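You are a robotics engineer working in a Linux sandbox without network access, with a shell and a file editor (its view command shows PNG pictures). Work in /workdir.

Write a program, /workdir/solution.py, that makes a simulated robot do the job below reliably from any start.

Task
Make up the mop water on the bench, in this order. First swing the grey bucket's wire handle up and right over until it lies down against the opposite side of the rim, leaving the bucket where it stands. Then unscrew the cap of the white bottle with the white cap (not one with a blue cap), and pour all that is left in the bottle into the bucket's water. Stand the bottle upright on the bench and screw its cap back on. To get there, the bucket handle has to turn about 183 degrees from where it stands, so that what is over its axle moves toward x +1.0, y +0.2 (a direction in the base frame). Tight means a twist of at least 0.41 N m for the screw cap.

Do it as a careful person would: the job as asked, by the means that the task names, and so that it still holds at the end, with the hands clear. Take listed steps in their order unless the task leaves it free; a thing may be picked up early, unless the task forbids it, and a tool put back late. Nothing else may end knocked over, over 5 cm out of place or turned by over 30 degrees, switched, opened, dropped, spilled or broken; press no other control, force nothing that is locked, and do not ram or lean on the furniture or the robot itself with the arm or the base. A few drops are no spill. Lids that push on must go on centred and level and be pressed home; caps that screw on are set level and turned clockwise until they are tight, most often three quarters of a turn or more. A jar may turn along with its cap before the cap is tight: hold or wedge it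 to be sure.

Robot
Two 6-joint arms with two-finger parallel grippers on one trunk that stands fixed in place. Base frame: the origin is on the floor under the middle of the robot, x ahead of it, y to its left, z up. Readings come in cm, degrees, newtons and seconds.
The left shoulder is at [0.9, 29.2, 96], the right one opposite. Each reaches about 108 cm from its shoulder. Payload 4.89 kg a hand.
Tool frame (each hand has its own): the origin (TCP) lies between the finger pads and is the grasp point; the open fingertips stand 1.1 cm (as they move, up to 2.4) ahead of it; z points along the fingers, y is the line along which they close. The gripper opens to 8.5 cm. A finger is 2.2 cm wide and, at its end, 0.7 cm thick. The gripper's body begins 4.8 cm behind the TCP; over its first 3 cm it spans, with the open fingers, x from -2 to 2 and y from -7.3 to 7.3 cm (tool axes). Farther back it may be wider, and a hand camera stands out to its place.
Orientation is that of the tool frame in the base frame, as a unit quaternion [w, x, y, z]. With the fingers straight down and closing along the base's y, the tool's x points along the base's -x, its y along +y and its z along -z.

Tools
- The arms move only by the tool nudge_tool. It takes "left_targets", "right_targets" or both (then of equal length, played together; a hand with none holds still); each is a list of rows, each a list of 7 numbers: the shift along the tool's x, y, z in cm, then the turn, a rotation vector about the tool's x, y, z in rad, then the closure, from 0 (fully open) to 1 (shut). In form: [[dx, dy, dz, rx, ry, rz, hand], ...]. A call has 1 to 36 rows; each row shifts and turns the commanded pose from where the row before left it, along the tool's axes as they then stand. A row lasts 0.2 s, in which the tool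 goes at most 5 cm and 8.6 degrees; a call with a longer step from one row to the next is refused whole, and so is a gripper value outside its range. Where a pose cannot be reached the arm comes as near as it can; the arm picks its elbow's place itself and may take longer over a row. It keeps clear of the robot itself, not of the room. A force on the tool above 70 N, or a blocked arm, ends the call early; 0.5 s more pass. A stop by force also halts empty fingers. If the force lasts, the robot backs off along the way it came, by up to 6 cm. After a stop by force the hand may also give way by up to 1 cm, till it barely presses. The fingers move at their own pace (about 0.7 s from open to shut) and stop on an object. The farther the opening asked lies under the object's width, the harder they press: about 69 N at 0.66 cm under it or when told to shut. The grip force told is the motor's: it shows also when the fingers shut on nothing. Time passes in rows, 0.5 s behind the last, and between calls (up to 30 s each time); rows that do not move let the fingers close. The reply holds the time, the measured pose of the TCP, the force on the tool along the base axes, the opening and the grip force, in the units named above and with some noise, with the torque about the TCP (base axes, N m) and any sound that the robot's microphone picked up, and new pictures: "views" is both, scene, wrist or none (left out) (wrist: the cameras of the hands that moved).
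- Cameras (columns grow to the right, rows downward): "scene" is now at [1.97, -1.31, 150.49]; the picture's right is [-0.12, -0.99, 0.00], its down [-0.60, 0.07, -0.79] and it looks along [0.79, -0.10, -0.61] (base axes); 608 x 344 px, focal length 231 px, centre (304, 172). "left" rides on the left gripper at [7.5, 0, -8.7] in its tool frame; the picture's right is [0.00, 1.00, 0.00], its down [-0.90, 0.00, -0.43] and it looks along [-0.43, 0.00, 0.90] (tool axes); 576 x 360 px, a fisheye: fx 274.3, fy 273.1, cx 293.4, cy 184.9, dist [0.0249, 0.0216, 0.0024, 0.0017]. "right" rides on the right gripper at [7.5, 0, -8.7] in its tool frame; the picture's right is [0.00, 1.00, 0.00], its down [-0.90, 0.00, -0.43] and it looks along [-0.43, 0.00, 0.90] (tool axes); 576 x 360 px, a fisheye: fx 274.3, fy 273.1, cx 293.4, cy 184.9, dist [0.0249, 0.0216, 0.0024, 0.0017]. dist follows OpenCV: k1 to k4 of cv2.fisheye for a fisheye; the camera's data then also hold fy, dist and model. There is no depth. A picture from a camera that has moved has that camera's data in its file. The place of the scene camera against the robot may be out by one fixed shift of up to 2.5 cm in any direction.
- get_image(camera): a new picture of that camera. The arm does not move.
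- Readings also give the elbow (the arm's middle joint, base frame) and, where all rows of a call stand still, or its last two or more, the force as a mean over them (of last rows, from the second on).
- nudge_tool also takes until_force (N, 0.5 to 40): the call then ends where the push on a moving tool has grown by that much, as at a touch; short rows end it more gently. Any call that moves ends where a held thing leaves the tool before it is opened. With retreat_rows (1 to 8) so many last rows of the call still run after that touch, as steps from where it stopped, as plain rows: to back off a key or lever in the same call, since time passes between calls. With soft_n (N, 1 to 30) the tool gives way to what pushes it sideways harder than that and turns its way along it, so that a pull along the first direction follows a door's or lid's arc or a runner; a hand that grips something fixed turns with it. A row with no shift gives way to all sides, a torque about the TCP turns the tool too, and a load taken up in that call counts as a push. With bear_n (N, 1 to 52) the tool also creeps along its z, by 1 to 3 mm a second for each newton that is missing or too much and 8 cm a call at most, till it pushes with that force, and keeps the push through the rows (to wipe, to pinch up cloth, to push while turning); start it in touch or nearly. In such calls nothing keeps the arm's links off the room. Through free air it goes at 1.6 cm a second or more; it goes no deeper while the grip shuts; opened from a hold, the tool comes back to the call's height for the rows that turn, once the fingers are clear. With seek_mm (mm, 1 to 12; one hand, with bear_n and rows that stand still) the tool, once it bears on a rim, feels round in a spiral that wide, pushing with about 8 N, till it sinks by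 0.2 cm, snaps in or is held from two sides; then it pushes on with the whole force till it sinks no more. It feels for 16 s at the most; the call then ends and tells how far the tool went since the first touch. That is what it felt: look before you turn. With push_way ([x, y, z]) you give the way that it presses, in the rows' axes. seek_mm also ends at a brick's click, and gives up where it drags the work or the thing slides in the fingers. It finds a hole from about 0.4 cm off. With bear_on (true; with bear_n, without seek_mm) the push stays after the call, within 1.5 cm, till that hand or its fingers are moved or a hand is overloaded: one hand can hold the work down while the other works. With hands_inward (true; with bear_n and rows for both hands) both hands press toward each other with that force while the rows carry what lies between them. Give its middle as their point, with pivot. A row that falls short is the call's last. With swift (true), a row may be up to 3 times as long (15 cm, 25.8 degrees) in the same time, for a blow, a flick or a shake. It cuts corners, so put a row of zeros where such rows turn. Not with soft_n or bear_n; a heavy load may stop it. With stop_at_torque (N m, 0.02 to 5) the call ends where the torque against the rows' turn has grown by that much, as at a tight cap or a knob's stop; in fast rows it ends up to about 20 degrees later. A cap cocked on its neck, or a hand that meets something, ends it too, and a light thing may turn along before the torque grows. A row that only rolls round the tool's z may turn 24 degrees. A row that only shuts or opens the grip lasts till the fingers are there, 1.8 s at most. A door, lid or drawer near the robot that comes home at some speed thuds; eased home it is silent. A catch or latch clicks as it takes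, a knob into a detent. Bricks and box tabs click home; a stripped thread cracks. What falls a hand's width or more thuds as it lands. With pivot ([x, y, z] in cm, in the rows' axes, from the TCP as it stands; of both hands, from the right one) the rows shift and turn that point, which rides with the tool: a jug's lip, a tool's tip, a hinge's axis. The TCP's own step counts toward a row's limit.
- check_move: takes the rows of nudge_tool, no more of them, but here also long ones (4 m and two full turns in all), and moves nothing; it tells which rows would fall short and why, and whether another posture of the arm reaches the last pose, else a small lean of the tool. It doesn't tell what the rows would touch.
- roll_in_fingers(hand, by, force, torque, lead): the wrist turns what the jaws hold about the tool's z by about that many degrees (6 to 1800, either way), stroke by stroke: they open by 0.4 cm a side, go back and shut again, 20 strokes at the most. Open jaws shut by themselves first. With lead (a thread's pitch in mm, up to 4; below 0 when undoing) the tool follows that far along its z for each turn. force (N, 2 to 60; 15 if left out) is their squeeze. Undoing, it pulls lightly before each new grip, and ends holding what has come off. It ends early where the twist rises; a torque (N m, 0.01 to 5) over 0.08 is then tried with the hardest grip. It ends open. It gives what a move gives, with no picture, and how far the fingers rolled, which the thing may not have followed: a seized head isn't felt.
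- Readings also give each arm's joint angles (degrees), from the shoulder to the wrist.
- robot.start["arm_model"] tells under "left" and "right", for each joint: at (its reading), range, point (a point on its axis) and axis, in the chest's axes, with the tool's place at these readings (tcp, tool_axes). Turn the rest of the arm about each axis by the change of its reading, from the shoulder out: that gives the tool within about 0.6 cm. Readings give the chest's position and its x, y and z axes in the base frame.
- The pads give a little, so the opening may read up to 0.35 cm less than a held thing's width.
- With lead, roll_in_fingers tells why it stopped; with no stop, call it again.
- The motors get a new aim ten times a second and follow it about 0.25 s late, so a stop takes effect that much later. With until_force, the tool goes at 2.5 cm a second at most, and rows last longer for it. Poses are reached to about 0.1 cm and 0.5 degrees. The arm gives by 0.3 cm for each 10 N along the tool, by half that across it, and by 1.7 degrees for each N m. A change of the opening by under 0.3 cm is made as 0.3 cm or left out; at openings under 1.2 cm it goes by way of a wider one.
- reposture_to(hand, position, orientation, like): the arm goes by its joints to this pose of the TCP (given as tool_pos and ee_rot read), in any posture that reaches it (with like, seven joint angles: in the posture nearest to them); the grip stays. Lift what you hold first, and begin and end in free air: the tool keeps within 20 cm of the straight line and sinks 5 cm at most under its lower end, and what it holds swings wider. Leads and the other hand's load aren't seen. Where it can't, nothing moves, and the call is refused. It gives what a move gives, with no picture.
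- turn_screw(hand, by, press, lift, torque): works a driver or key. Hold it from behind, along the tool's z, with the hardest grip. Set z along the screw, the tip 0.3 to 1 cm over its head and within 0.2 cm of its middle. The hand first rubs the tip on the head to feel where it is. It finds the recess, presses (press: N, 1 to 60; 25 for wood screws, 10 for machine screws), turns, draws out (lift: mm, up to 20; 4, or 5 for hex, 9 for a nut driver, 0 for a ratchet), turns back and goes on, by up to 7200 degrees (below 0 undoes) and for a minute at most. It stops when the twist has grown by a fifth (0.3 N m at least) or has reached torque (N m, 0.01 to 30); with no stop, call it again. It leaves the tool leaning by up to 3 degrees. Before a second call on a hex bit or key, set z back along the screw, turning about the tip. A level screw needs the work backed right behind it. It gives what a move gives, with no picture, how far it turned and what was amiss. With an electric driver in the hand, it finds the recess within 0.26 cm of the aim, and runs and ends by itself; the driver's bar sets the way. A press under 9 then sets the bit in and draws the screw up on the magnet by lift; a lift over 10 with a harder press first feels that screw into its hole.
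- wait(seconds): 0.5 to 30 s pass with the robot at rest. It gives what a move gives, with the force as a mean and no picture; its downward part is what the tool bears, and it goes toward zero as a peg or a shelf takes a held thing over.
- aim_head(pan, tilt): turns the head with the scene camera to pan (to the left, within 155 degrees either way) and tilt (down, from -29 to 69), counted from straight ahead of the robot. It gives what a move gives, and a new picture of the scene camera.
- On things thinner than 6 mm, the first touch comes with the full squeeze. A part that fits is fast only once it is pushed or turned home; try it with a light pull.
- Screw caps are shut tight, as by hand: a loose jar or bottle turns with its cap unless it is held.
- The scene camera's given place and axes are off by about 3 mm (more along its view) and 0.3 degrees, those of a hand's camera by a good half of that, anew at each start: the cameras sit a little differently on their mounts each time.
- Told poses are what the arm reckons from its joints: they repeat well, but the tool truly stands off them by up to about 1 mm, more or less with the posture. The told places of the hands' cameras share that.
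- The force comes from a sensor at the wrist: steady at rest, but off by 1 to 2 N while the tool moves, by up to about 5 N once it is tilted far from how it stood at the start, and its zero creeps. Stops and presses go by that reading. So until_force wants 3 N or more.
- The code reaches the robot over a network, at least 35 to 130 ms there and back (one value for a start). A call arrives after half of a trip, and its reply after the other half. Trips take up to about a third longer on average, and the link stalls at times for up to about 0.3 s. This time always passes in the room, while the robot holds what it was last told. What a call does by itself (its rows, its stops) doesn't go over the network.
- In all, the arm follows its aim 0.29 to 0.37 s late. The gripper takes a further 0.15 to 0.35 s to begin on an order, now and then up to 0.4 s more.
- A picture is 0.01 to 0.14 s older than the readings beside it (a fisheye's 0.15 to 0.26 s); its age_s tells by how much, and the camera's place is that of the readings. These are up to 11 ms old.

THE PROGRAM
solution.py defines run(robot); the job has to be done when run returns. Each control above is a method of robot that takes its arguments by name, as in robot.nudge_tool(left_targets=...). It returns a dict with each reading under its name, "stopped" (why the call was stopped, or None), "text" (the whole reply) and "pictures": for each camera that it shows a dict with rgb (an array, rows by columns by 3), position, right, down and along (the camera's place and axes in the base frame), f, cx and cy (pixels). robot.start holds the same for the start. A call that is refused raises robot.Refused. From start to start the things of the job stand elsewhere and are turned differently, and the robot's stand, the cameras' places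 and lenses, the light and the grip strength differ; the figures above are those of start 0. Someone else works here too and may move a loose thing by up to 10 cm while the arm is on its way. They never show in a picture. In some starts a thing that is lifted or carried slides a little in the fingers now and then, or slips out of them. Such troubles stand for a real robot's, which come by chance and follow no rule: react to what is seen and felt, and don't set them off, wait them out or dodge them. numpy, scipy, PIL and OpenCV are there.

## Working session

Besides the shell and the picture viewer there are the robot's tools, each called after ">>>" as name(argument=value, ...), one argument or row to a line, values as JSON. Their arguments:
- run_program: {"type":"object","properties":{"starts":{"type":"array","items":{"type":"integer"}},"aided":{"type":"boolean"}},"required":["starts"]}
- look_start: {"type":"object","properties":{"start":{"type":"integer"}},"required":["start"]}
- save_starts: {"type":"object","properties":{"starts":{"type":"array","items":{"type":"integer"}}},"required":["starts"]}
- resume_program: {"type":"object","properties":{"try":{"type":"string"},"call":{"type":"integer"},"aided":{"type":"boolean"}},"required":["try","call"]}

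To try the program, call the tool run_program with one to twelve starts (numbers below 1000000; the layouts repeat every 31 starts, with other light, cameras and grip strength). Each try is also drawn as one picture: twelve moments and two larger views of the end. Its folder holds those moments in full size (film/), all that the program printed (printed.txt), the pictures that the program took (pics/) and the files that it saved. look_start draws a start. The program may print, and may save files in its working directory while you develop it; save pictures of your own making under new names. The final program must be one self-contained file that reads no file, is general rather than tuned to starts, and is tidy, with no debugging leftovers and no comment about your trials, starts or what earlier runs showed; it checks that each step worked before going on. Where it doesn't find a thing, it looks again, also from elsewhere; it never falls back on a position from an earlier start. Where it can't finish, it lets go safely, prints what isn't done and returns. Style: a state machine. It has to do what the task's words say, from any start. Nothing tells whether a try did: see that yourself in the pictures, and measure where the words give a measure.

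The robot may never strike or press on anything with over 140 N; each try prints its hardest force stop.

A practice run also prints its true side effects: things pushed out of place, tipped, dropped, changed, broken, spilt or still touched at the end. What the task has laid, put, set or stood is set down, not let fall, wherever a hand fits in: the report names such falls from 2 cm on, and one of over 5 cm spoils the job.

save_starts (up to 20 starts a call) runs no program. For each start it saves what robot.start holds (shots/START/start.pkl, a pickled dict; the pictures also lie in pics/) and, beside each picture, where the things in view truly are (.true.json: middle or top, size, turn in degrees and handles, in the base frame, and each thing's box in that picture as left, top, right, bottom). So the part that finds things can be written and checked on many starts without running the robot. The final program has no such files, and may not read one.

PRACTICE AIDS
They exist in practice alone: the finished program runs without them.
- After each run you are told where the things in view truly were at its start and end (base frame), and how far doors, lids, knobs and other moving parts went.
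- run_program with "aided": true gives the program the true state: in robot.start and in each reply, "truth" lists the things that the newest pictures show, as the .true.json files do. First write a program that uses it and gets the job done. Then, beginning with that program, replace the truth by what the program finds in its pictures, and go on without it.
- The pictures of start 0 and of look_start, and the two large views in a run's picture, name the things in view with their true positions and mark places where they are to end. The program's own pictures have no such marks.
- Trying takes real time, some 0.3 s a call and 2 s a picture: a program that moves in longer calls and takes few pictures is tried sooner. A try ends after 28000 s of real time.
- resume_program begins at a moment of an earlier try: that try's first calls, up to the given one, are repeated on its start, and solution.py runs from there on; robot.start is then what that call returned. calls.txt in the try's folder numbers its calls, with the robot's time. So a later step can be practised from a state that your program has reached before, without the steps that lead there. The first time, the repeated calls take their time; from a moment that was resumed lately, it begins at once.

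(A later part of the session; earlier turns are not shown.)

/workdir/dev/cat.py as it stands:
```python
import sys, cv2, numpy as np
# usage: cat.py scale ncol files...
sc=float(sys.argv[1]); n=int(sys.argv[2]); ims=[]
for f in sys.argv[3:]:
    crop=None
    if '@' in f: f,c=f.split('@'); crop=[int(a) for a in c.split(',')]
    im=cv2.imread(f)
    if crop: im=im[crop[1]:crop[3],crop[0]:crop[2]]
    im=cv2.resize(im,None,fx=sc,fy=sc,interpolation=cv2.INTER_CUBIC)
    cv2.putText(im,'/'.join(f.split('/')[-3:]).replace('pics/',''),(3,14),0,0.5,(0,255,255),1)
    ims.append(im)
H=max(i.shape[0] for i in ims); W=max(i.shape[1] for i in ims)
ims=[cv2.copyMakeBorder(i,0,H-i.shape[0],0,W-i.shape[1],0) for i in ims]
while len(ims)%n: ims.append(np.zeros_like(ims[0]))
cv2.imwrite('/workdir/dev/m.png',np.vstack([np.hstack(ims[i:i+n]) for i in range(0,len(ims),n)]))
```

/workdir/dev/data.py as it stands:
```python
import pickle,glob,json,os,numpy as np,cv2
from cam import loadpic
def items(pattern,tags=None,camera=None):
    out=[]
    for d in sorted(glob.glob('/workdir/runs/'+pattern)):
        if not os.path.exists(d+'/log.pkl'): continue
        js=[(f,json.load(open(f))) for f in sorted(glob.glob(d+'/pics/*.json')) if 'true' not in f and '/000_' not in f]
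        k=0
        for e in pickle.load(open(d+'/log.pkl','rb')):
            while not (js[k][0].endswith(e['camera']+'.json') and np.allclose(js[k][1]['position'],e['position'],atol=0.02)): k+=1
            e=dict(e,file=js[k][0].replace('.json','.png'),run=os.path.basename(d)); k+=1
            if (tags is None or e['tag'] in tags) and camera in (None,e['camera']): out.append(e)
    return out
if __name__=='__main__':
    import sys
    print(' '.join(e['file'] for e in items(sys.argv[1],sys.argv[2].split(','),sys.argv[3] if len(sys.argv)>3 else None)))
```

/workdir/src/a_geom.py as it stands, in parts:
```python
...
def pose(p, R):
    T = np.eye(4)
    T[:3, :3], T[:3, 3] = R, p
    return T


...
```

```bash
cd /workdir && cat > dev/tail.sh <<'E'
#!/bin/bash
awk "/===== $2/{f=1} f" runs/$1/printed.txt | sed -E 's/STOP: stopped in (row [0-9]+)[^:]*:(.{25}).*the commanded pose[^|]*/STOP \1\2/; s/ q=\[[^]]*\]//g; s/np.float64//g' | cut -c1-330 | grep -v '^ *$' | grep -v get_i | head -${3:-40}
E
chmod +x dev/tail.sh; dev/tail.sh 026_start228 stand_bottle; dev/tail.sh 026_start230 stand_bottle 36; cd dev; python3 cat.py 1.0 2 $(python3 data.py 026_start228 recover | tr ' ' '\n' | head -2) $(python3 data.py 026_start230 stand_bottle,seat_cap,unscrew_cap | tr ' ' '\n' | tail -6)
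```

```text
===== stand_bottle
  > find_held_bottle (array([ 63.41,  23.86, 117.15]), (0.3171254664259109))
   #76 nudge  t=221.8 Lx27 p=[65.37,-19.09,107.68] F=[1.7,3.4,-1.7] T=[-0.18,-0.29,-0.6] w=5.62 g=0.7 STOP row 27 the held thing left the || heard: thud
stand_bottle: the left hand was stopped: stopped in row 27 (left hand): the held thing left the tool; the commanded pose is now the measured one
===== recover
===== give_up
   #80 nudge {'until_force': 5} t=226.4 Rx19 p=[74.34,-28.0,112.61] F=[-0.4,-0.3,-0.1] T=[0.04,-0.05,-0.01] w=3.37 g=75.5
give_up: the bottle does not come to rest on the bench
Not done: screwing the cap back on
===== stand_bottle
  > find_held_bottle (array([ 54.7 ,  24.5 , 117.74]), (0.2920884722574952))
   #94 nudge  t=261.7 Lx25 p=[46.73,-10.9,106.24] F=[-5.4,2.9,0.6] T=[0.02,0.34,-0.16] w=6.63 g=54.5
   #95 nudge {'until_force': 8} t=270.4 Lx20 p=[59.58,-22.04,103.21] F=[-5.4,3.2,0.9] T=[0.01,0.35,-0.21] w=6.66 g=57.5
  > find_held_bottle (array([ 58.22, -21.37,  86.42]), (0.27069434403496095))
   #98 nudge {'until_force': 5} t=272.9 Lx7 p=[59.56,-22.04,103.2] F=[-5.4,3.5,2.0] T=[-0.02,0.31,-0.25] w=6.66 g=57.6 STOP row 3 the force on the tool ch|| 
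   #99 nudge  t=274.4 Lx1 p=[59.56,-22.04,103.2] F=[-5.3,3.4,1.1] T=[0.01,0.34,-0.24] w=8.53 g=0.1
   #100 nudge  t=276.2 Lx5 p=[58.2,-21.41,98.98] F=[-5.0,3.3,1.1] T=[0.03,0.33,-0.21] w=8.53 g=0.1
   #101 nudge  t=278.4 Lx1 p=[58.19,-21.41,98.97] F=[-5.1,3.3,1.3] T=[0.02,0.36,-0.22] w=6.63 g=59.9
===== seat_cap
   #102 nudge  t=280.4 Rx6 p=[59.68,-21.8,118.14] F=[0.1,0.1,-0.4] T=[-0.01,0.02,0.01] w=3.37 g=59.1
   #105 nudge  t=284.7 Rx12 p=[59.68,-21.8,118.12] F=[0.5,-0.1,-0.5] T=[0.0,0.08,-0.01] w=3.33 g=56.6
   #108 nudge  t=287.8 Rx6 p=[59.68,-21.8,118.12] F=[0.0,0.0,-0.2] T=[0.01,0.0,0.01] w=3.33 g=56.3
  > find_bottle (array([ 59.02, -21.64,  86.04]), (79.5), (0.4151950001857853))
   #109 nudge  t=289.8 Rx5 p=[58.99,-21.62,111.21] F=[0.0,0.1,0.2] T=[-0.01,0.03,0.02] w=3.33 g=56.4
   #110 nudge {'until_force': 5} t=292.9 Rx14 p=[59.03,-21.6,108.83] F=[0.5,-0.2,1.0] T=[0.03,0.07,0.02] w=3.33 g=56.2 STOP row 13 the force on the tool ch|| 
   #111 nudge  t=294.2 Rx1 p=[59.03,-21.6,108.83] F=[0.1,0.6,0.2] T=[-0.02,0.02,0.02] w=4.59 g=0.3
   #112 nudge  t=295.2 Rx1 p=[59.02,-21.55,108.45] F=[0.0,1.6,1.1] T=[0.09,0.03,0.02] w=4.59 g=1.7
===== tighten_cap
   #113 roll_ {'hand': 'right', 'by': 720, 'force': 30, 'lead': 3, 'torque': 0.8} t=353.5 Rx0 p=[59.0,-21.83,109.14] F=[0.4,0.2,0.0] T=[-0.02,0.08,0.02] w=5.44 g=0.0 || fingers rolled: 720.0 | strokes: 6
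   #114 roll_ {'hand': 'right', 'by': 720, 'force': 30, 'lead': 3, 'torque': 0.8} t=410.0 Rx0 p=[58.98,-21.79,109.75] F=[0.4,0.2,-0.6] T=[-0.02,0.05,0.0] w=5.03 g=0.1 || fingers rolled: 720.0 | strokes: 5
   #115 nudge  t=411.3 Rx1 p=[58.98,-21.79,109.75] F=[0.2,0.3,-0.1] T=[-0.04,0.05,-0.01] w=6.05 g=0.1
   #116 nudge  t=412.5 Rx2 p=[59.01,-21.6,111.65] F=[0.2,0.3,-0.3] T=[-0.04,0.03,-0.02] w=6.05 g=0.0
   #117 nudge  t=414.3 Rx1 p=[59.01,-21.6,111.65] F=[0.5,0.1,-0.3] T=[-0.02,0.06,-0.02] w=0.0 g=48.0
   #118 nudge {'until_force': 4} t=415.8 Rx22 p=[59.03,-21.62,111.39] F=[0.9,-0.2,1.4] T=[-0.05,0.07,0.0] w=0.0 g=50.9 STOP row 5 the force on the tool ch|| 
   #119 nudge  t=416.8 Rx1 p=[59.01,-21.59,111.64] F=[0.2,0.3,-0.1] T=[-0.04,0.05,0.01] w=0.0 g=47.9
   #120 nudge  t=418.5 Rx1 p=[59.01,-21.57,111.67] F=[0.3,0.3,-0.3] T=[-0.06,0.04,0.0] w=6.05 g=0.0
  > felt 108.99913412123284
   #121 nudge  t=423.4 Rx20 p=[58.98,-21.63,118.09] F=[0.1,-0.2,-0.4] T=[0.04,0.01,0.0] w=6.05 g=0.1
===== unscrew_cap
   #122 nudge  t=425.3 Rx6 p=[58.99,-21.62,118.07] F=[0.2,0.4,0.1] T=[-0.06,0.04,-0.01] w=6.05 g=0.0
   #125 nudge  t=429.6 Rx12 p=[58.99,-21.65,118.07] F=[0.9,0.5,0.0] T=[-0.04,0.12,0.02] w=6.05 g=0.0
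   #128 nudge  t=432.7 Rx6 p=[58.97,-21.63,118.09] F=[0.3,0.1,-0.1] T=[-0.01,0.03,0.0] w=6.05 g=0.0
  > find_bottle (array([ 59.15, -21.32,  86.04]), (79.5), (0.3911148312287999))
   #129 nudge  t=434.9 Rx5 p=[59.09,-21.31,111.34] F=[0.2,0.3,-0.1] T=[-0.04,0.02,0.04] w=6.05 g=0.3
   #130 nudge  t=436.8 Rx1 p=[59.09,-21.3,111.35] F=[0.1,0.3,0.0] T=[-0.06,0.02,0.02] w=0.0 g=48.5 || heard: thud
```

View /workdir/dev/m.png

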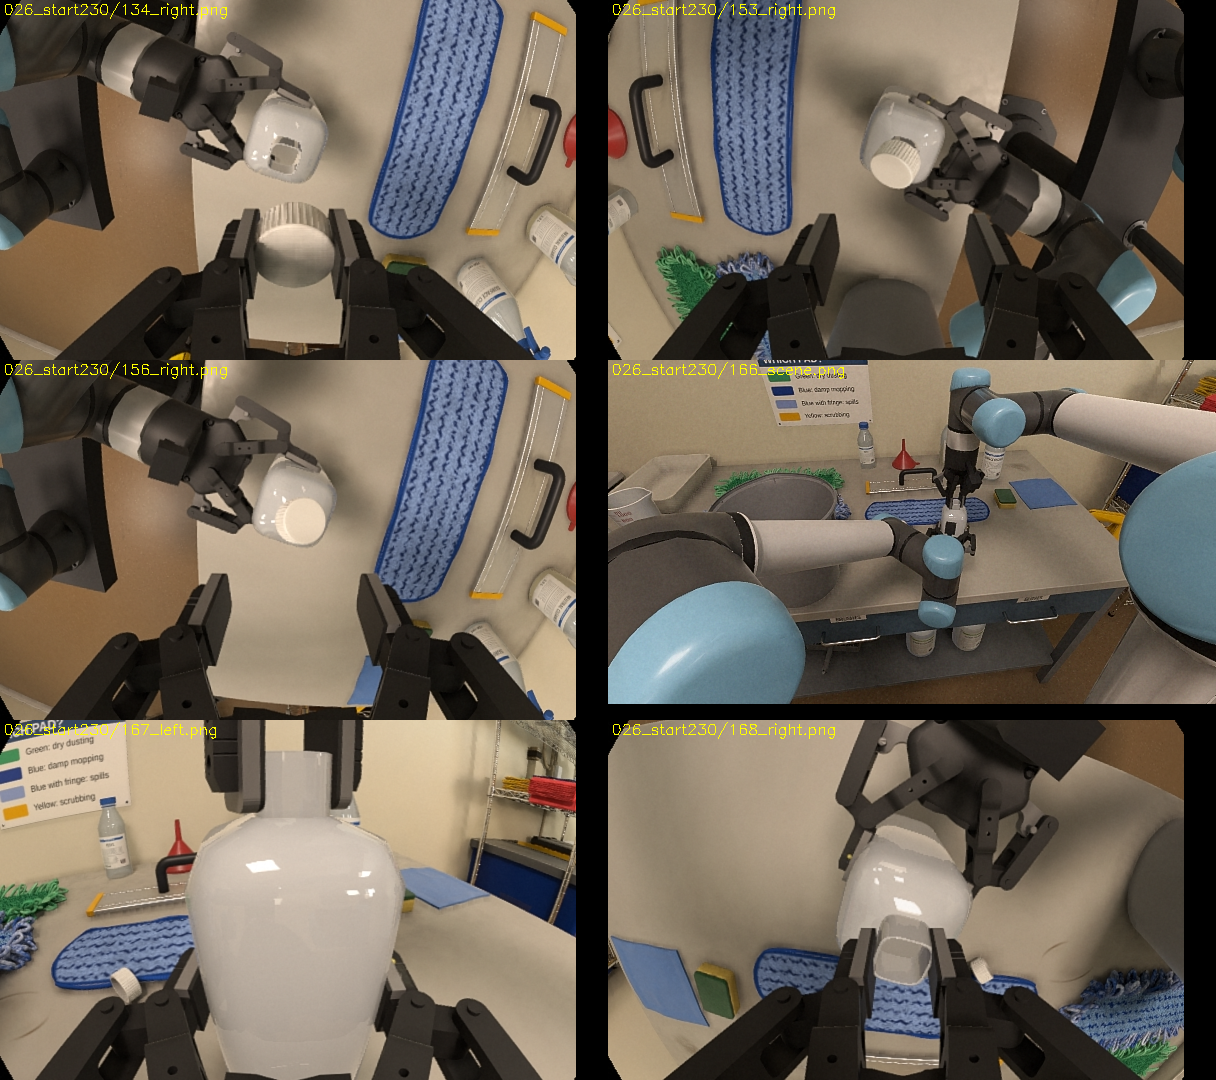

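```bash
cd /workdir && wc -l src/*.py && cat src/e_job.py
```

```text
  244 src/a_geom.py
  172 src/b_motion.py
   55 src/c_view.py
  170 src/c_work.py
  171 src/d_plans.py
  392 src/e_job.py
 1204 total


WORK_AREA = np.array([66.0, 0.0, 86.0])
CAP_OPENING = 6.0
TIGHT_TORQUE = 0.8
MOST_TRIES = 5


class Job:
    """The state machine: each state does one step, checks it and returns the next state."""

    STEPS = {"swung": "swinging the bucket's handle over", "poured": "pouring the bottle out",
             "closed": "screwing the cap back on"}

    def __init__(self, robot):
        self.room = Room()
        self.body = Body(robot, self.room)
        self.done = set()
        self.views, self.overlaps = [], cycle((1.2, 1.7, 0.8))
        self.goal_side = self.direction = self.stand = self.way = self.path = self.cap_top = None
        self.cap_off = self.lifted = False

    # Looking

    def look(self, hand, target, distance, direction, dips=(50, 40, 60)):
        """A picture of a place, looking about in a direction and well down, from a pose that the hand gets to easily."""
        body = self.body
        for aside, dip in product((0, -20, 20, -40, 40), dips):
            sight = unit(heading(direction + aside) - np.tan(np.radians(dip)) * UP)
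            goal = looking(target - distance * sight, target, body.flip(hand))
            if body.margin(hand, goal[None]) > 3.5:
                body.travel(hand, goal)
                return [body.picture(hand)]
        return []

    def withdraw(self, hand):
        self.body.travel(hand, watching(hand, self.body.flip(hand)))

    def sight_bottle(self, views, reach, least=0.42):
        """Whether the views show the bottle standing within reach of where it was; its place is noted if so."""
        if not views:
            return False
        foot, yaw, score = find_bottle(views, self.room.bottle, reach, not self.cap_off)
        if score > least:
            self.room.bottle, self.room.bottle_yaw = foot, yaw
        return score > least

    def still_there(self):
        before = self.room.bottle
        return self.sight_bottle([self.body.picture("right")], 12) and np.linalg.norm(self.room.bottle - before) < 1.5

    def hover(self, angle):
        self.body.travel("right", self.body.rolled("right", pinching(self.room.bottle, LOOK_LIFT), angle))

    def over_neck(self, lift):
        """The right hand's pose, rolled as it is, round the screwed-on cap or so far above it."""
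        return pose(pinching(self.room.bottle, lift)[:3, 3], self.body.aim["right"][:3, :3])

    def aim_at_neck(self):
        """The right hand's pose round the screwed-on cap, from two opposite pictures, whose errors cancel."""
        body, views = self.body, []
        for angle in (-90, 90):
            body.spin("right", angle)
            views.append(body.picture("right"))
        body.spin("right", 0)
        if not self.sight_bottle(views, 4, least=0.25):
            raise Trouble("the bottle's neck is not in sight")
        return self.over_neck(0)

    def held_foot(self):
        """Where the foot of the bottle in the left hand is: the bottle may have slid."""
        T = self.body.pose("left")
        foot, score = find_held_bottle(self.body.picture("left"), T)
        return foot if score > 0.18 else T[:3, 3] - HOLD_HEIGHT * UP

    # Feeling

    def feel_cap(self, pinch):
        """The height of the cap's top, felt with the shut fingers. They end open above it."""
        body = self.body
        above = shifted(pinch, 3.2 * UP)
        body.go("right", above, step=1.5)
        body.grip("right", 0)
        if not body.move("right", pinch, step=0.15, until_force=4):
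            raise Trouble("the cap is not under the fingers")
        top = body.pose("right")[2, 3] - fingertip(0)
        body.go("right", above, step=1.0)
        body.grip("right", CAP_OPENING)
        return top

    def set_down(self, hand, height):
        """Lower what is about so high above the bench till it bears, and open the fingers."""
        body = self.body
        if not body.move(hand, shifted(body.aim[hand], -(height + 1.5) * UP), step=0.3, until_force=5):
            raise Trouble("the bottle does not come to rest on the bench")
        body.grip(hand, FULL_OPENING)

    def grip_bottle(self, hand):
        self.body.grip(hand, 0)
        if not self.body.holds(hand, BOTTLE_WIDTH):
            raise Trouble("the %s hand has no hold of the bottle" % hand)

    def grip_cap(self):
        if not self.body.holds("right", CAP_WIDTH):
            self.body.grip("right", 0)
        if not self.body.holds("right", CAP_WIDTH):
            raise Trouble("the right hand has no hold of the cap")

    def grip_afresh(self):
        """Stand the open bottle on the bench under the left hand and take it again at the right height."""
        body, foot = self.body, self.held_foot()
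        self.set_down("left", foot[2] - self.room.top)
        body.go("left", pose([*foot[:2], self.stand[2, 3]], body.aim["left"][:3, :3]), step=1.0)
        self.grip_bottle("left")

    def let_go(self, hand):
        """Leave what the hand holds standing, and draw the hand back if it is near anything."""
        body = self.body
        if body.holds(hand, CAP_WIDTH) or body.holds(hand, BOTTLE_WIDTH):
            self.set_down(hand, POUR_LIFT)
        if body.gap(hand, body.joints(hand)[None]) < 3:
            body.move(hand, backed(body.aim[hand], LOOK_LIFT), step=1.2, until_force=15)
        body.grip(hand, FULL_OPENING)

    # The states: the handle

    def survey(self):
        room = self.room
        for shift in (0, 28, -28):
            middle = WORK_AREA + [0, shift, 0]
            self.views = [view for hand, y in (("left", 9), ("right", -9))
                          for view in self.look(hand, middle + [0, y, 18], 52, -3 * y)]
            bucket, score = find_bucket(self.views, middle) if self.views else (None, 0)
            if score > 0.4:
                room.bucket, room.top, room.edge = bucket, bucket[2], find_edge(self.views, bucket)
                room.bottle = find_bottle(self.views, bucket + [4, -35, 0], 32)[0]
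                return self.find_handle
        raise Trouble("the bucket is not in sight")

    def find_handle(self):
        """See on which side the handle lies. Where the rim hides it, look from further round."""
        room = self.room
        side, doubt, score = find_handle(self.views, room.bucket)
        over = lambda: self.goal_side is not None and abs(wrap(side - self.goal_side)) + doubt < 60
        first = 1 if self.goal_side is not None and wrap(self.goal_side) > 45 else -1
        for (out, bearing_out, direction), sense in product(((10, 30, 95), (18, 10, 80), (16, 100, 30)), (first, -first)):
            if score < 0.2 or (doubt > 8 and not over()):
                hand = "left" if sense > 0 else "right"
                self.withdraw(Body.OTHER[hand])
                self.views += self.look(hand, room.axle + out * heading(sense * bearing_out), 35, -sense * direction, (48, 56, 40))
                side, doubt, score = find_handle(self.views, room.bucket)
        if score < 0.12 or (doubt > 14 and not over()):
            raise Trouble("the bucket's handle is not seen lying on the rim")
        room.handle_side = side
        if self.goal_side is None:
            self.goal_side = side + 180
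        if not over():
            return self.swing_handle
        self.done.add("swung")
        return self.find_bottle

    def swing_handle(self):
        body, room = self.body, self.room
        hand, *lie = plan_swing(body, room)
        self.withdraw(body.OTHER[hand])
        body.travel(hand, backed(fork_path(room, *lie)[0][0], 9))
        close = [body.picture(hand)]
        if settle(close, bucket_shape, room.bucket, 0.4, rise=1)[1] < 0.2:
            return self.survey
        room.bucket = settle(self.views + close, bucket_shape, room.bucket, 0.4, rise=1)[0]
        room.handle_side += np.clip(wrap(find_handle(self.views + close, room.bucket)[0] - room.handle_side), -4, 4)
        path, openings = fork_path(room, *lie, overlap=next(self.overlaps))
        body.go(hand, backed(path[0], 9), path[0], step=1.0, until_force=6)
        for part, force in ((slice(1, 12), 7), (slice(12, 31), 12), (slice(31, None), 12)):
            if body.follow(hand, path[part], openings[part], until_force=force):
                break
        body.go(hand, backed(body.aim[hand], 7), step=1.5)
        body.grip(hand, FULL_OPENING)
        self.withdraw(hand)
        return self.survey

    # The states: getting hold of the bottle

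    def find_bottle(self):
        if not self.sight_bottle(self.look("right", self.room.bottle + CAP_TOP * UP, 30, 0, (65, 55, 45)), 14):
            return self.search_bottle
        self.direction = plan_hold(self.body, self.room)
        return self.shift_bottle if self.direction is None else self.hold_bottle

    def search_bottle(self):
        room = self.room
        for hand, aside in (("right", -30), ("right", -58), ("right", -5), ("left", 30)):
            self.withdraw(Body.OTHER[hand])
            middle = np.array([room.edge + 20, room.bucket[1] + aside, room.top])
            views = self.look(hand, middle + 12 * UP, 50, 0, (60, 50))
            foot, _, score = find_bottle(views, middle, 24) if views else (None, None, 0)
            if score > 0.42:
                room.bottle = foot
                return self.find_bottle
        raise Trouble("no standing bottle with a white cap is in sight")

    def shift_bottle(self):
        """Carry the closed bottle, low over the bench, to where both hands reach it."""
        body, room = self.body, self.room
        self.withdraw("left")
        planned, (way, self.direction) = room.bottle, plan_shift(body, room)
        body.grip("right", FULL_OPENING)
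        body.travel("right", backed(way[0], CLASP_APPROACH))
        if not self.still_there():
            return self.find_bottle
        way[:2] = [shifted(T, room.bottle - planned) for T in way[:2]]
        body.go("right", backed(way[0], 8), step=1.5)
        body.move("right", way[0], step=0.5, until_force=5)
        if np.linalg.norm((body.aim["right"] - way[0])[:3, 3]) > 0.8:
            raise Trouble("the right hand does not get round the bottle")
        self.grip_bottle("right")
        stopped = body.move("right", way[1], step=0.4) or body.move("right", *way[2:-1], step=1.0, angle=4.0)
        room.bottle = np.append(body.aim["right"][:2, 3], room.top)
        if stopped:
            raise Trouble("carrying the bottle was cut short: " + stopped)
        self.set_down("right", CARRY_LIFT)
        body.go("right", backed(body.aim["right"], CLASP_APPROACH), step=1.5)
        return self.hold_bottle if self.still_there() else self.find_bottle

    def hold_bottle(self):
        body, room = self.body, self.room
        body.grip("right", CAP_OPENING)
        self.hover(-90)
        body.bend_wrist("left", -1)
        body.travel("left", backed(holding(room.bottle, self.direction), 11))
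        if not self.still_there():
            self.withdraw("left")
            return self.find_bottle
        self.stand = holding(room.bottle, self.direction)
        body.go("left", backed(self.stand, 7), step=1.5)
        body.go("left", self.stand, step=0.7, until_force=6)
        self.grip_bottle("left")
        return self.unscrew_cap

    # The states: opening, pouring and closing

    def unscrew_cap(self):
        body, room = self.body, self.room
        pinch = self.aim_at_neck()
        top = self.feel_cap(pinch)
        if self.cap_top is None:
            self.cap_top = top
            room.top = room.bottle[2] = top - CAP_TOP
        pinch[2, 3] = top - CAP_HEIGHT / 2 + PINCH_DEPTH
        body.go("right", pinch, step=0.5, until_force=8)
        for _ in range(3):
            self.grip_cap()
            body.roll("right", by=-900, force=50, lead=-3)
            self.grip_cap()
            if not body.move("right", shifted(body.aim["right"], 2.5 * UP), step=0.4, until_force=10):
                break
        else:
            raise Trouble("the cap does not come off")
        self.grip_cap()
        self.cap_off = True
        body.go("right", self.over_neck(LOOK_LIFT), step=1.5)
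        body.spin("right", 0)
        return self.seat_cap if "poured" in self.done else self.lift_bottle

    def lift_bottle(self):
        body, room = self.body, self.room
        plan = plan_pour(body, room, self.stand[:3, 3] - HOLD_HEIGHT * UP, self.direction, body.hull("right"))
        if plan is None:
            raise Trouble("the left hand finds no way to pour")
        self.way, self.path = plan
        self.lifted = True
        body.go("left", self.way[0], step=0.5)
        body.go("left", self.way[1], step=1.5)
        foot = self.held_foot()
        if foot[2] < room.top + POUR_LIFT - 1.5 and foot[0] > room.edge + 3.5:
            self.grip_afresh()
            body.go("left", self.way[1], step=0.5)
        body.go("left", *self.way[2:], step=2.5, angle=5.0)
        return self.pour

    def pour(self):
        body = self.body
        body.rest(1.5)
        full = body.force("left")[2]
        body.go("left", *self.path[1:], step=4.9, angle=8.4)
        weights = []
        while len(weights) < 3 or (len(weights) < 10 and weights[-1] - weights[-3] > 0.3):
            body.rest(2)
            weights.append(body.force("left")[2])
        body.go("left", *self.path[-3::-2], step=4.9, angle=8.4)
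        body.rest(1.5)
        if body.force("left")[2] - full < 0.3 and "tipped" not in self.done:
            self.done.add("tipped")
            return self.pour
        self.done.add("poured")
        return self.stand_bottle

    def stand_bottle(self):
        body = self.body
        if body.aim["left"][2, 0] < 0.99:
            body.go("left", self.path[0], step=2.5, angle=5.0)
        slid = max(0, body.pose("left")[2, 3] - HOLD_HEIGHT - self.held_foot()[2])
        low = [shifted(T, slid * UP) for T in self.way[:2]]
        if body.aim["left"][2, 3] > low[1][2, 3] + 5:
            body.go("left", self.way[2], shifted(low[1], 3 * UP), step=2.5, angle=5.0)
        body.go("left", *low[::-1], step=1.0, until_force=8)
        self.grip_afresh()
        self.lifted = False
        return self.seat_cap if "poured" in self.done else self.lift_bottle

    def seat_cap(self):
        body = self.body
        if not body.holds("right", CAP_WIDTH):
            raise Trouble("the cap has left the right hand")
        pinch = self.aim_at_neck()
        seated = lambda: body.pose("right")[2, 3] < pinch[2, 3] + 1.1
        body.go("right", shifted(pinch, 3.0 * UP), step=1.5)
        body.move("right", shifted(pinch, -0.3 * UP), step=0.25, until_force=5)
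        for width in (4, 8):
            if not seated() and body.holds("right", CAP_WIDTH):
                body.follow("right", [body.aim["right"]] * 10, bear_n=10, seek_mm=width)
        if not seated() or not body.holds("right", CAP_WIDTH):
            raise Trouble("the cap does not go over the neck")
        self.cap_off = False
        body.grip("right", CAP_WIDTH + 1.2)
        body.go("right", shifted(body.aim["right"], (pinch[2, 3] + 0.3 - body.aim["right"][2, 3]) * UP), step=0.5)
        return self.tighten_cap

    def tighten_cap(self):
        body = self.body
        pinch = body.aim["right"]
        tight = any("torque asked" in body.roll("right", by=720, force=30, lead=3, torque=TIGHT_TORQUE) for _ in range(2))
        body.grip("right", CAP_OPENING)
        home = self.feel_cap(pose(pinch[:3, 3], body.aim["right"][:3, :3])) < self.cap_top + 0.15
        self.hover(0)
        if not (tight and home):
            return self.unscrew_cap
        self.done.add("closed")
        return self.finish

    # The states: ending, and going on after a trouble

    def finish(self):
        body = self.body
        body.grip("left", FULL_OPENING)
        body.go("left", backed(body.aim["left"], 11), step=1.2)
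        if not self.sight_bottle([body.picture("right")], 5):
            print("The closed bottle is not seen standing where it was put.")
        for hand in body.arm:
            self.withdraw(hand)
        return None

    def recover(self):
        """Pick the job up again from what the hands still hold."""
        body = self.body
        if not self.cap_off:
            for hand in ("right", "left"):
                self.let_go(hand)
            if "closed" in self.done:
                return None
            self.withdraw("left")
            return self.find_bottle if "swung" in self.done else self.survey
        if not body.holds("left", BOTTLE_WIDTH):
            return self.give_up
        if self.lifted:
            return self.stand_bottle
        if body.holds("right", CAP_WIDTH):
            body.go("right", self.over_neck(LOOK_LIFT), step=1.0)
        elif "poured" in self.done:
            return self.give_up
        return self.seat_cap if "poured" in self.done else self.lift_bottle

    def give_up(self):
        for hand in ("right", "left"):
            self.let_go(hand)
        return None


def run(robot):
    job, tries = Job(robot), Counter()
    state = job.survey
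    while state:
        tries[state] += 1
        if tries[state] > MOST_TRIES and state != job.recover:
            state = job.give_up
        try:
            state = state()
        except (Trouble, robot.Refused) as trouble:
            print("%s: %s" % (state.__name__, trouble))
            state = None if state == job.give_up else job.give_up if state == job.recover else job.recover
    missing = [words for step, words in Job.STEPS.items() if step not in job.done]
    print("Not done: " + "; ".join(missing) if missing else "The mop water is made up.")
```

```bash
cd /workdir && cat src/a_geom.py src/b_motion.py
```

```text
from collections import Counter
from itertools import cycle, product

import cv2
import numpy as np
from scipy.ndimage import uniform_filter1d
from scipy.spatial.transform import Rotation

UP = np.array([0.0, 0.0, 1.0])
AHEAD = np.array([1.0, 0.0, 0.0])
NOBODY = np.zeros((0, 4))

# The gripper (cm).
FULL_OPENING = 8.5
HALF_FINGER = 1.1
CAMERA_PLACE = np.array([7.5, 0.0, -8.7])

# The things of the job (cm).
BUCKET_HEIGHT = 26.5
RIM_RADIUS = 13.5
BUCKET_EDGES = [(13.55, 26.42), (13.65, 25.45), (13.85, 25.9), (10.35, 0.3)]
AXLE_UNDER_RIM = 2.0
HANDLE_RADIUS = 14.55
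HANDLE_REST = -3.0
GRIP_RADIUS = 0.85
GRIP_LENGTH = 9.2
BOTTLE_WIDTH = 6.8
SQUARENESS = 3.7
BOTTLE_PROFILE = [(3.4, 0.4), (3.4, 17.4), (2.8, 18.55), (1.17, 19.25)]
NECK_WIDTH = 2.24
MOUTH_HEIGHT = 21.2
NECK_PROFILE = [(NECK_WIDTH / 2, 19.4), (NECK_WIDTH / 2, MOUTH_HEIGHT)]
CAP_TOP = 21.5
CAP_RADIUS = 1.7
CAP_WIDTH = 2 * CAP_RADIUS
CAP_HEIGHT = 1.8


def unit(v):
    v = np.asarray(v, float)
    return v / np.linalg.norm(v, axis=-1, keepdims=True)


def heading(degrees):
    a = np.radians(degrees)
    return np.stack([np.cos(a), np.sin(a), np.zeros_like(a)], -1)


def bearing(v):
    return np.degrees(np.arctan2(v[..., 1], v[..., 0]))


def wrap(degrees, period=360.0):
    return (degrees + period / 2) % period - period / 2


def turn(axis, degrees):
    return Rotation.from_rotvec(unit(axis) * np.radians(degrees)).as_matrix()


def rotation_vector(R):
    return Rotation.from_matrix(R).as_rotvec()


def axes(z, x):
    """Tool axes with z as given and x as near to the given one as can be."""
    z = unit(z)
    x = unit(x - z * np.dot(x, z))
    return np.column_stack([x, np.cross(z, x), z])


def pose(p, R):
    T = np.eye(4)
    T[:3, :3], T[:3, 3] = R, p
    return T


def shifted(T, d):
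    return pose(T[:3, 3] + d, T[:3, :3])


def backed(T, distance):
    return shifted(T, -distance * T[:3, 2])


def between(T0, T1, step=2.0, angle=5.0):
    """Poses on the straight way from T0 (left out) to T1."""
    d = T1[:3, 3] - T0[:3, 3]
    v = rotation_vector(T0[:3, :3].T @ T1[:3, :3])
    n = max(1, int(np.ceil(max(np.linalg.norm(d) / step, np.degrees(np.linalg.norm(v)) / angle) - 1e-6)))
    s = np.arange(1, n + 1)[:, None] / n
    out = np.tile(np.eye(4), (n, 1, 1))
    out[:, :3, :3] = T0[:3, :3] @ Rotation.from_rotvec(s * v).as_matrix()
    out[:, :3, 3] = T0[:3, 3] + s * d
    return out


def through(corners, step=2.0, angle=5.0):
    return np.concatenate([between(a, b, step, angle) for a, b in zip(corners, corners[1:])])


def fingertip(opening):
    """How far the fingertips stand ahead of the TCP at an opening."""
    return 1.1 + 0.93 * (np.sqrt(5.7 ** 2 - (opening / 2 - 0.5) ** 2) - 4.29)


class Arm:
    """Closed-form kinematics of one arm and a hull of spheres round it."""

    JOINTS = [0, 1, 3, 4, 5, 6]
    TIGHTEST_FOLD = 155.0

    def __init__(self, start, hand):
        model = start["arm_model"][hand]
        point = np.array(model["point"]) + start["chest position"]
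        normal = np.array(model["axis"][1])
        flat = lambda v: np.linalg.norm(v - normal * (v @ normal))
        self.side = np.sign(model["axis"][0][2])
        self.base = point[0]
        self.upper = flat(point[3] - point[0])
        self.fore = flat(point[4] - point[3])
        self.offset = abs((point[5] - point[0]) @ normal)
        along = np.array(model["tool_axes"][2])
        reach = np.array(model["tcp"]) + start["chest position"] - point[5]
        self.hand = reach @ along
        self.wrist = np.linalg.norm(reach - along * self.hand)
        self.low, self.high = np.array(model["range"])[self.JOINTS].T
        self.high[2] = min(self.high[2], self.TIGHTEST_FOLD)

    def _links(self, q):
        q1, q2, q3, q4, q5, q6 = np.radians(np.moveaxis(q, -1, 0))[..., None]
        out = np.cos(q1) * AHEAD + self.side * np.sin(q1) * np.array([0, 1, 0])
        inward = self.side * np.cross(UP, out)
        pitch = q2 + q3 - q4
        elbow = self.base + self.upper * (np.sin(q2) * out + np.cos(q2) * UP)
        fore = elbow + self.fore * (np.sin(q2 + q3) * out + np.cos(q2 + q3) * UP)
        link = np.cos(pitch) * out - np.sin(pitch) * UP
        wrist = fore + self.offset * inward + self.wrist * link
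        z = np.cos(q5) * inward - np.sin(q5) * (np.sin(pitch) * out + np.cos(pitch) * UP)
        x = self.side * np.sin(q6) * np.cross(link, z) - np.cos(q6) * link
        T = np.zeros(q.shape[:-1] + (4, 4))
        T[..., :3, :] = np.stack([x, np.cross(z, x), z, wrist + self.hand * z], -1)
        T[..., 3, 3] = 1
        return T, elbow, fore, wrist, inward, link

    def forward(self, q):
        return self._links(np.asarray(q, float))[0]

    def inverse(self, T, flip):
        """Joint angles for poses T, the wrist bent to the side flip (1 or -1); NaN out of reach."""
        x, z = T[..., :3, 0], T[..., :3, 2]
        w = T[..., :3, 3] - self.hand * z - self.base
        dot = lambda a, b: (a * b).sum(-1)
        with np.errstate(invalid="ignore", divide="ignore"):
            q1 = self.side * np.radians(bearing(w)) - np.arcsin(self.offset / np.hypot(w[..., 0], w[..., 1]))
            out = heading(np.degrees(self.side * q1))
            q5 = flip * np.arccos(np.clip(self.side * dot(np.cross(UP, out), z), -1, 1))
            pitch = np.arctan2(-flip * dot(z, out), -flip * z[..., 2])
            r = dot(w, out) - self.wrist * np.cos(pitch)
            h = w[..., 2] + self.wrist * np.sin(pitch)
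            q3 = np.arccos((r * r + h * h - self.upper ** 2 - self.fore ** 2) / (2 * self.upper * self.fore))
            q2 = np.arctan2(r, h) - np.arctan2(self.fore * np.sin(q3), self.upper + self.fore * np.cos(q3))
        link = np.cos(pitch)[..., None] * out - np.sin(pitch)[..., None] * UP
        q6 = np.arctan2(self.side * dot(x, np.cross(link, z)), -dot(x, link))
        q = np.degrees(np.stack([q1, q2, q3, q2 + q3 - pitch, q5, q6], -1))
        middle = (self.low + self.high) / 2
        return middle + wrap(q - middle)

    def ease(self, q):
        """Degrees by which a run of postures stays off the joints' ends and singular postures."""
        room = np.minimum(q - self.low, self.high - q).min(-1)
        room = np.minimum(room, np.minimum(q[..., 2] - 10, np.abs(q[..., 4]) - 12))
        room = np.nan_to_num(room, nan=-90.0).min(-1)
        jump = np.nan_to_num(np.abs(np.diff(q, axis=-2, prepend=q[..., :1, :]))).max((-1, -2))
        return np.where(jump > 40, -90.0, room)

    def hull(self, q, opening, fingers=True):
        """Spheres (x, y, z, radius) round the arm, the hand and its camera."""
        T, elbow, fore, wrist, inward, link = self._links(q)
        z, shoulder = T[..., :3, 2], self.base + self.offset * inward
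        bend = fore + self.offset * inward
        rods = [(shoulder, elbow + self.offset * inward, 6.5, 6), (elbow, elbow + 17 * inward, 6.8, 3),
                (elbow, fore, 4.8, 9), (fore - 3 * inward, bend, 4.8, 4), (bend - 3 * link, wrist, 4.8, 4),
                (wrist - 3 * z, wrist + 14.5 * z, 4.6, 5)]
        parts = []
        for a, b, radius, count in rods:
            centres = a[..., None, :] + np.linspace(0, 1, count)[:, None] * (b - a)[..., None, :]
            parts.append(np.concatenate([centres, np.full(centres.shape[:-1] + (1,), radius)], -1))
        half, tip = opening / 2, fingertip(opening)
        local = [(8.0, 0, -10.2, 3.3), (4.5, 0, -11.5, 2.5), (-3.5, 0, -10.5, 2.2)]
        for s in (-1, 1):
            local += [(0, s * 4.3, -8.2, 2.2), (0, s * (half + 1.4), tip - 6.5, 1.8), (0, s * (half + 1.2), tip - 4.4, 1.5)]
            if fingers:
                local += [(0, s * (half + 0.4), tip - d, 1.1) for d in (0.8, 2.4)]
        return np.concatenate(parts + [placed(T, np.array(local))], -2)

    def own_gap(self, spheres):
        """The least gap between the hand and the two long links of its own arm; the robot wants more for its fingers."""
        links, hand = spheres[..., :18, None, :], spheres[..., None, 29:, :]
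        gaps = np.linalg.norm(links[..., :3] - hand[..., :3], axis=-1) - links[..., 3] - hand[..., 3]
        gaps[..., :5] += 2.0
        gaps[..., 5:] -= 2.0
        return np.nan_to_num(gaps, nan=-90.0).min((-1, -2, -3))


def placed(T, spheres):
    """Spheres given in the tool's axes, in the base frame."""
    centres = np.einsum("...ij,kj->...ki", T[..., :3, :3], spheres[:, :3]) + T[..., None, :3, 3]
    return np.concatenate([centres, np.broadcast_to(spheres[:, 3:], centres.shape[:-1] + (1,))], -1)


class Room:
    """What has been seen so far, and the free space that it leaves."""

    def __init__(self):
        self.top = self.edge = self.bucket = self.bottle = None
        self.handle_side = self.bottle_yaw = None

    @property
    def axle(self):
        return self.bucket + (BUCKET_HEIGHT - AXLE_UNDER_RIM) * UP

    def clearance(self, spheres, bottle=True, others=None):
        """The least gap between runs of spheres and other spheres, the bench and what stands on it, as far as known."""
        p, radius = spheres[..., :3], spheres[..., 3]

        def corner(a, b):
            return np.hypot(np.maximum(a, 0), np.maximum(b, 0)) + np.minimum(np.maximum(a, b), 0)

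        def off(centre):
            return np.hypot(p[..., 0] - centre[0], p[..., 1] - centre[1])

        gaps = [np.full(radius.shape, 90.0)]
        if others is not None:
            gaps.append((np.linalg.norm(p[..., None, :] - others[:, :3], axis=-1) - others[:, 3]).min(-1))
        if self.bucket is not None:
            depth, height, r = p[..., 0] - self.edge, p[..., 2] - self.top, off(self.bucket)
            gaps += [corner(-depth, height), corner(-depth - 4, height + 6), corner(48 - depth, height - 90),
                     corner(r - RIM_RADIUS + 0.12 * (BUCKET_HEIGHT - height), height - BUCKET_HEIGHT),
                     np.hypot(r - RIM_RADIUS - 0.4, height - BUCKET_HEIGHT + 2.0) - 1.7]
        if bottle and self.bottle is not None:
            height, r = p[..., 2] - self.top, off(self.bottle)
            gaps += [corner(r - 4.3, height - CAP_TOP + 3), corner(r - CAP_RADIUS, height - CAP_TOP)]
        return np.nan_to_num(np.min(gaps, 0) - radius, nan=-90.0).min((-1, -2))


class Trouble(Exception):
    """A step cannot be carried out as planned."""


class Body:
    """The robot's two hands: their readings, their aims and collision-checked travel."""

    OTHER = {"left": "right", "right": "left"}
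    TRUNK = np.array([(-8, 0, z, 3.5) for z in range(84, 147, 5)] + [(-2, y, 152, 7) for y in (-5, 0, 5)]
                     + [(3, y, 70, 12) for y in range(-48, 49, 12)])

    def __init__(self, robot, room):
        self.robot, self.room, self.reading = robot, room, robot.start
        self.arm = {hand: Arm(robot.start, hand) for hand in self.OTHER}
        self.aim = {hand: self.pose(hand) for hand in self.OTHER}
        self.opening = {hand: FULL_OPENING for hand in self.OTHER}

    def pose(self, hand):
        w, *xyz = self.reading[hand + "_ee_rot"]
        return pose(self.reading[hand + "_tool_pos"], Rotation.from_quat([*xyz, w]).as_matrix())

    def joints(self, hand):
        return np.array(self.reading[hand + "_joint angles"])[Arm.JOINTS]

    def flip(self, hand):
        return np.sign(self.joints(hand)[4])

    def width(self, hand):
        return self.reading[hand + "_grip_width"]

    def force(self, hand):
        return np.array(self.reading[hand + "_force"])

    def holds(self, hand, width):
        return self.reading[hand + "_grip_force"] > 5 and abs(self.width(hand) - width) < 0.55

    def picture(self, camera):
        self.rest(0.5)
        picture = self.robot.get_image(camera=camera)["pictures"][camera]
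        return View(picture, self.hull(camera) if camera in self.arm else NOBODY)

    def rest(self, seconds):
        self.reading = self.robot.wait(seconds=seconds)

    def follow(self, hand, path, openings=None, **options):
        """Take the tool through poses, one row each. Tells why it stopped early, if it did."""
        openings = np.broadcast_to(self.opening[hand] if openings is None else openings, len(path))
        for first in range(0, len(path), 36):
            rows, T = [], self.aim[hand]
            for goal, opening in zip(path[first:first + 36], openings[first:]):
                step = np.linalg.inv(T) @ goal
                rows.append([*step[:3, 3].tolist(), *rotation_vector(step[:3, :3]).tolist(),
                             float(np.clip(1 - opening / FULL_OPENING, 0, 1))])
                T, self.opening[hand] = goal, opening
            self.reading = self.robot.nudge_tool(**{hand + "_targets": rows}, views="none", **options)
            stopped, now = self.reading["stopped"], self.pose(hand)
            miss = np.linalg.norm(now[:3, 3] - T[:3, 3])
            if not stopped and "bear_n" not in options:
                if miss > 1.5 or np.linalg.norm(rotation_vector(now[:3, :3].T @ T[:3, :3])) > 0.1:
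                    stopped = "the pose is out of reach"
                elif miss > 0.15 and np.linalg.norm(self.force(hand)) < 6:
                    T = pose(now[:3, 3], T[:3, :3])
            self.aim[hand] = now if stopped or "bear_n" in options else T
            if stopped:
                return stopped
        return None

    def move(self, hand, *corners, step=3.0, angle=7.0, **options):
        """Go straight from pose to pose. Tells why it stopped early, if it did."""
        return self.follow(hand, through([self.aim[hand], *corners], step, angle), **options)

    def go(self, hand, *corners, **options):
        """The same, where nothing should stop the hand."""
        stopped = self.move(hand, *corners, **options)
        if stopped:
            raise Trouble("the %s hand was stopped: %s" % (hand, stopped))

    def grip(self, hand, opening):
        self.follow(hand, [self.aim[hand]], opening)

    def roll(self, hand, **options):
        """Turn what the fingers hold, stroke by stroke. Tells why it stopped."""
        self.reading = self.robot.roll_in_fingers(hand=hand, **options)
        self.aim[hand] = self.pose(hand)
        self.opening[hand] = 0.0 if self.reading[hand + "_grip_force"] > 5 else self.width(hand)
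        return self.reading["stopped"] or ""

    def rolled(self, hand, T, angle):
        """The pose T, turned about the tool's z till the last joint stands at an angle."""
        arm = self.arm[hand]
        return pose(T[:3, 3], T[:3, :3] @ turn([0, 0, 1], arm.side * (angle - arm.inverse(T, self.flip(hand))[5])))

    def spin(self, hand, angle):
        """Turn the hand on the spot till its last joint stands at an angle."""
        angles = np.linspace(self.joints(hand)[5], angle, 4)[1:]
        self.go(hand, *(self.rolled(hand, self.aim[hand], a) for a in angles), angle=18)

    def hull(self, hand):
        return self.arm[hand].hull(self.joints(hand), self.width(hand))

    def gap(self, hand, q, opening=None, load=None, fingers=True, bottle=True, others=None):
        """The least room round an arm, with its load, over runs of postures."""
        arm = self.arm[hand]
        spheres = arm.hull(q, self.width(hand) if opening is None else opening, fingers)
        own = arm.own_gap(spheres)
        if load is not None:
            spheres = np.concatenate([spheres, placed(arm.forward(q), load)], -2)
        others = self.hull(self.OTHER[hand]) if others is None else others
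        others = np.concatenate([others + np.outer(others[:, 3] > 4, [0, 0, 0, 1.5]), self.TRUNK])
        return np.minimum(own, self.room.clearance(spheres[..., 3:, :], bottle, others))

    def margin(self, hand, paths, flip=None, **options):
        """How easily the hand can follow runs of poses: room in cm, with 3 degrees of the joints counted as 1."""
        q = self.arm[hand].inverse(paths, flip or self.flip(hand))
        return np.minimum(self.arm[hand].ease(q) / 3, self.gap(hand, q, **options))

    def travel(self, hand, goal, **options):
        """Go through free air to a pose, by the joints."""
        arm = self.arm[hand]
        q0, q1 = self.joints(hand), arm.inverse(goal, self.flip(hand))
        if arm.ease(q1[None]) < 0:
            raise Trouble("the %s hand cannot reach a pose" % hand)
        corners = self._route(hand, q0, q1, **options)
        path = np.concatenate([self._stride(arm, a, b) for a, b in zip(corners, corners[1:])])
        self.go(hand, *path[:-1], goal, step=4.9, angle=8.4)

    def _route(self, hand, q0, q1, **options):
        """Postures from q0 to q1 with free straight ways between them: at most two more, with as much room as is found."""
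        arm, rng = self.arm[hand], np.random.default_rng(0)
        tightest, stiffest = self.gap(hand, np.array([q0, q1]), **options) - 0.5, min(0, arm.ease(q0[None])) - 1

        def free(a, b):
            q = a + np.linspace(0, 1, 15)[:, None] * (b - a)
            return (arm.ease(q) > stiffest and (np.sign(q[:, 4]) == self.flip(hand)).all()
                    and self.gap(hand, q, **options) >= min(wanted, tightest))

        for wanted in (4.0, 2.5, 1.5):
            onward, homeward = [], []
            for spread in np.linspace(0, 50, 250):
                via = (q0 + q1) / 2 + rng.normal(size=6) * [1, 1, 1, 1, 1, 0] * spread
                first, last = free(q0, via), free(via, q1)
                if first and last:
                    return [q0, via, q1]
                onward += [via] * bool(first)
                homeward += [via] * bool(last)
            for a, b in sorted(product(onward[:20], homeward[:20]), key=lambda pair: np.linalg.norm(pair[0] - pair[1])):
                if free(a, b):
                    return [q0, a, b, q1]
        raise Trouble("the %s hand finds no free way" % hand)

    def bend_wrist(self, hand, flip):
        """Bend the wrist to the side flip, high above the bench, by a small move of that joint alone."""
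        if self.flip(hand) == flip:
            return
        before, after = (np.array([-35, -10, 75, 30, 16 * side, 0.0]) for side in (-flip, flip))
        self.travel(hand, self.arm[hand].forward(before))
        goal = self.arm[hand].forward(after)
        *xyz, w = Rotation.from_matrix(goal[:3, :3]).as_quat().tolist()
        self.reading = self.robot.reposture_to(hand=hand, position=goal[:3, 3].tolist(), orientation=[w, *xyz],
                                               like=np.insert(after, 2, 0).tolist())
        self.aim[hand] = self.pose(hand)

    @staticmethod
    def _stride(arm, q0, q1):
        """Poses a row apart along a straight line of the joints."""
        T = arm.forward(q0 + np.linspace(0, 1, 21)[:, None] * (q1 - q0))
        shift = np.linalg.norm(np.diff(T[:, :3, 3], axis=0), axis=1).max()
        spin = np.linalg.norm(rotation_vector(T[:-1, :3, :3].transpose(0, 2, 1) @ T[1:, :3, :3]), axis=1).max()
        count = int(np.ceil(20 * max(shift / 3.8, np.degrees(spin) / 7.0, 1e-3)))
        return arm.forward(q0 + np.linspace(0, 1, count + 1)[1:, None] * (q1 - q0))
```

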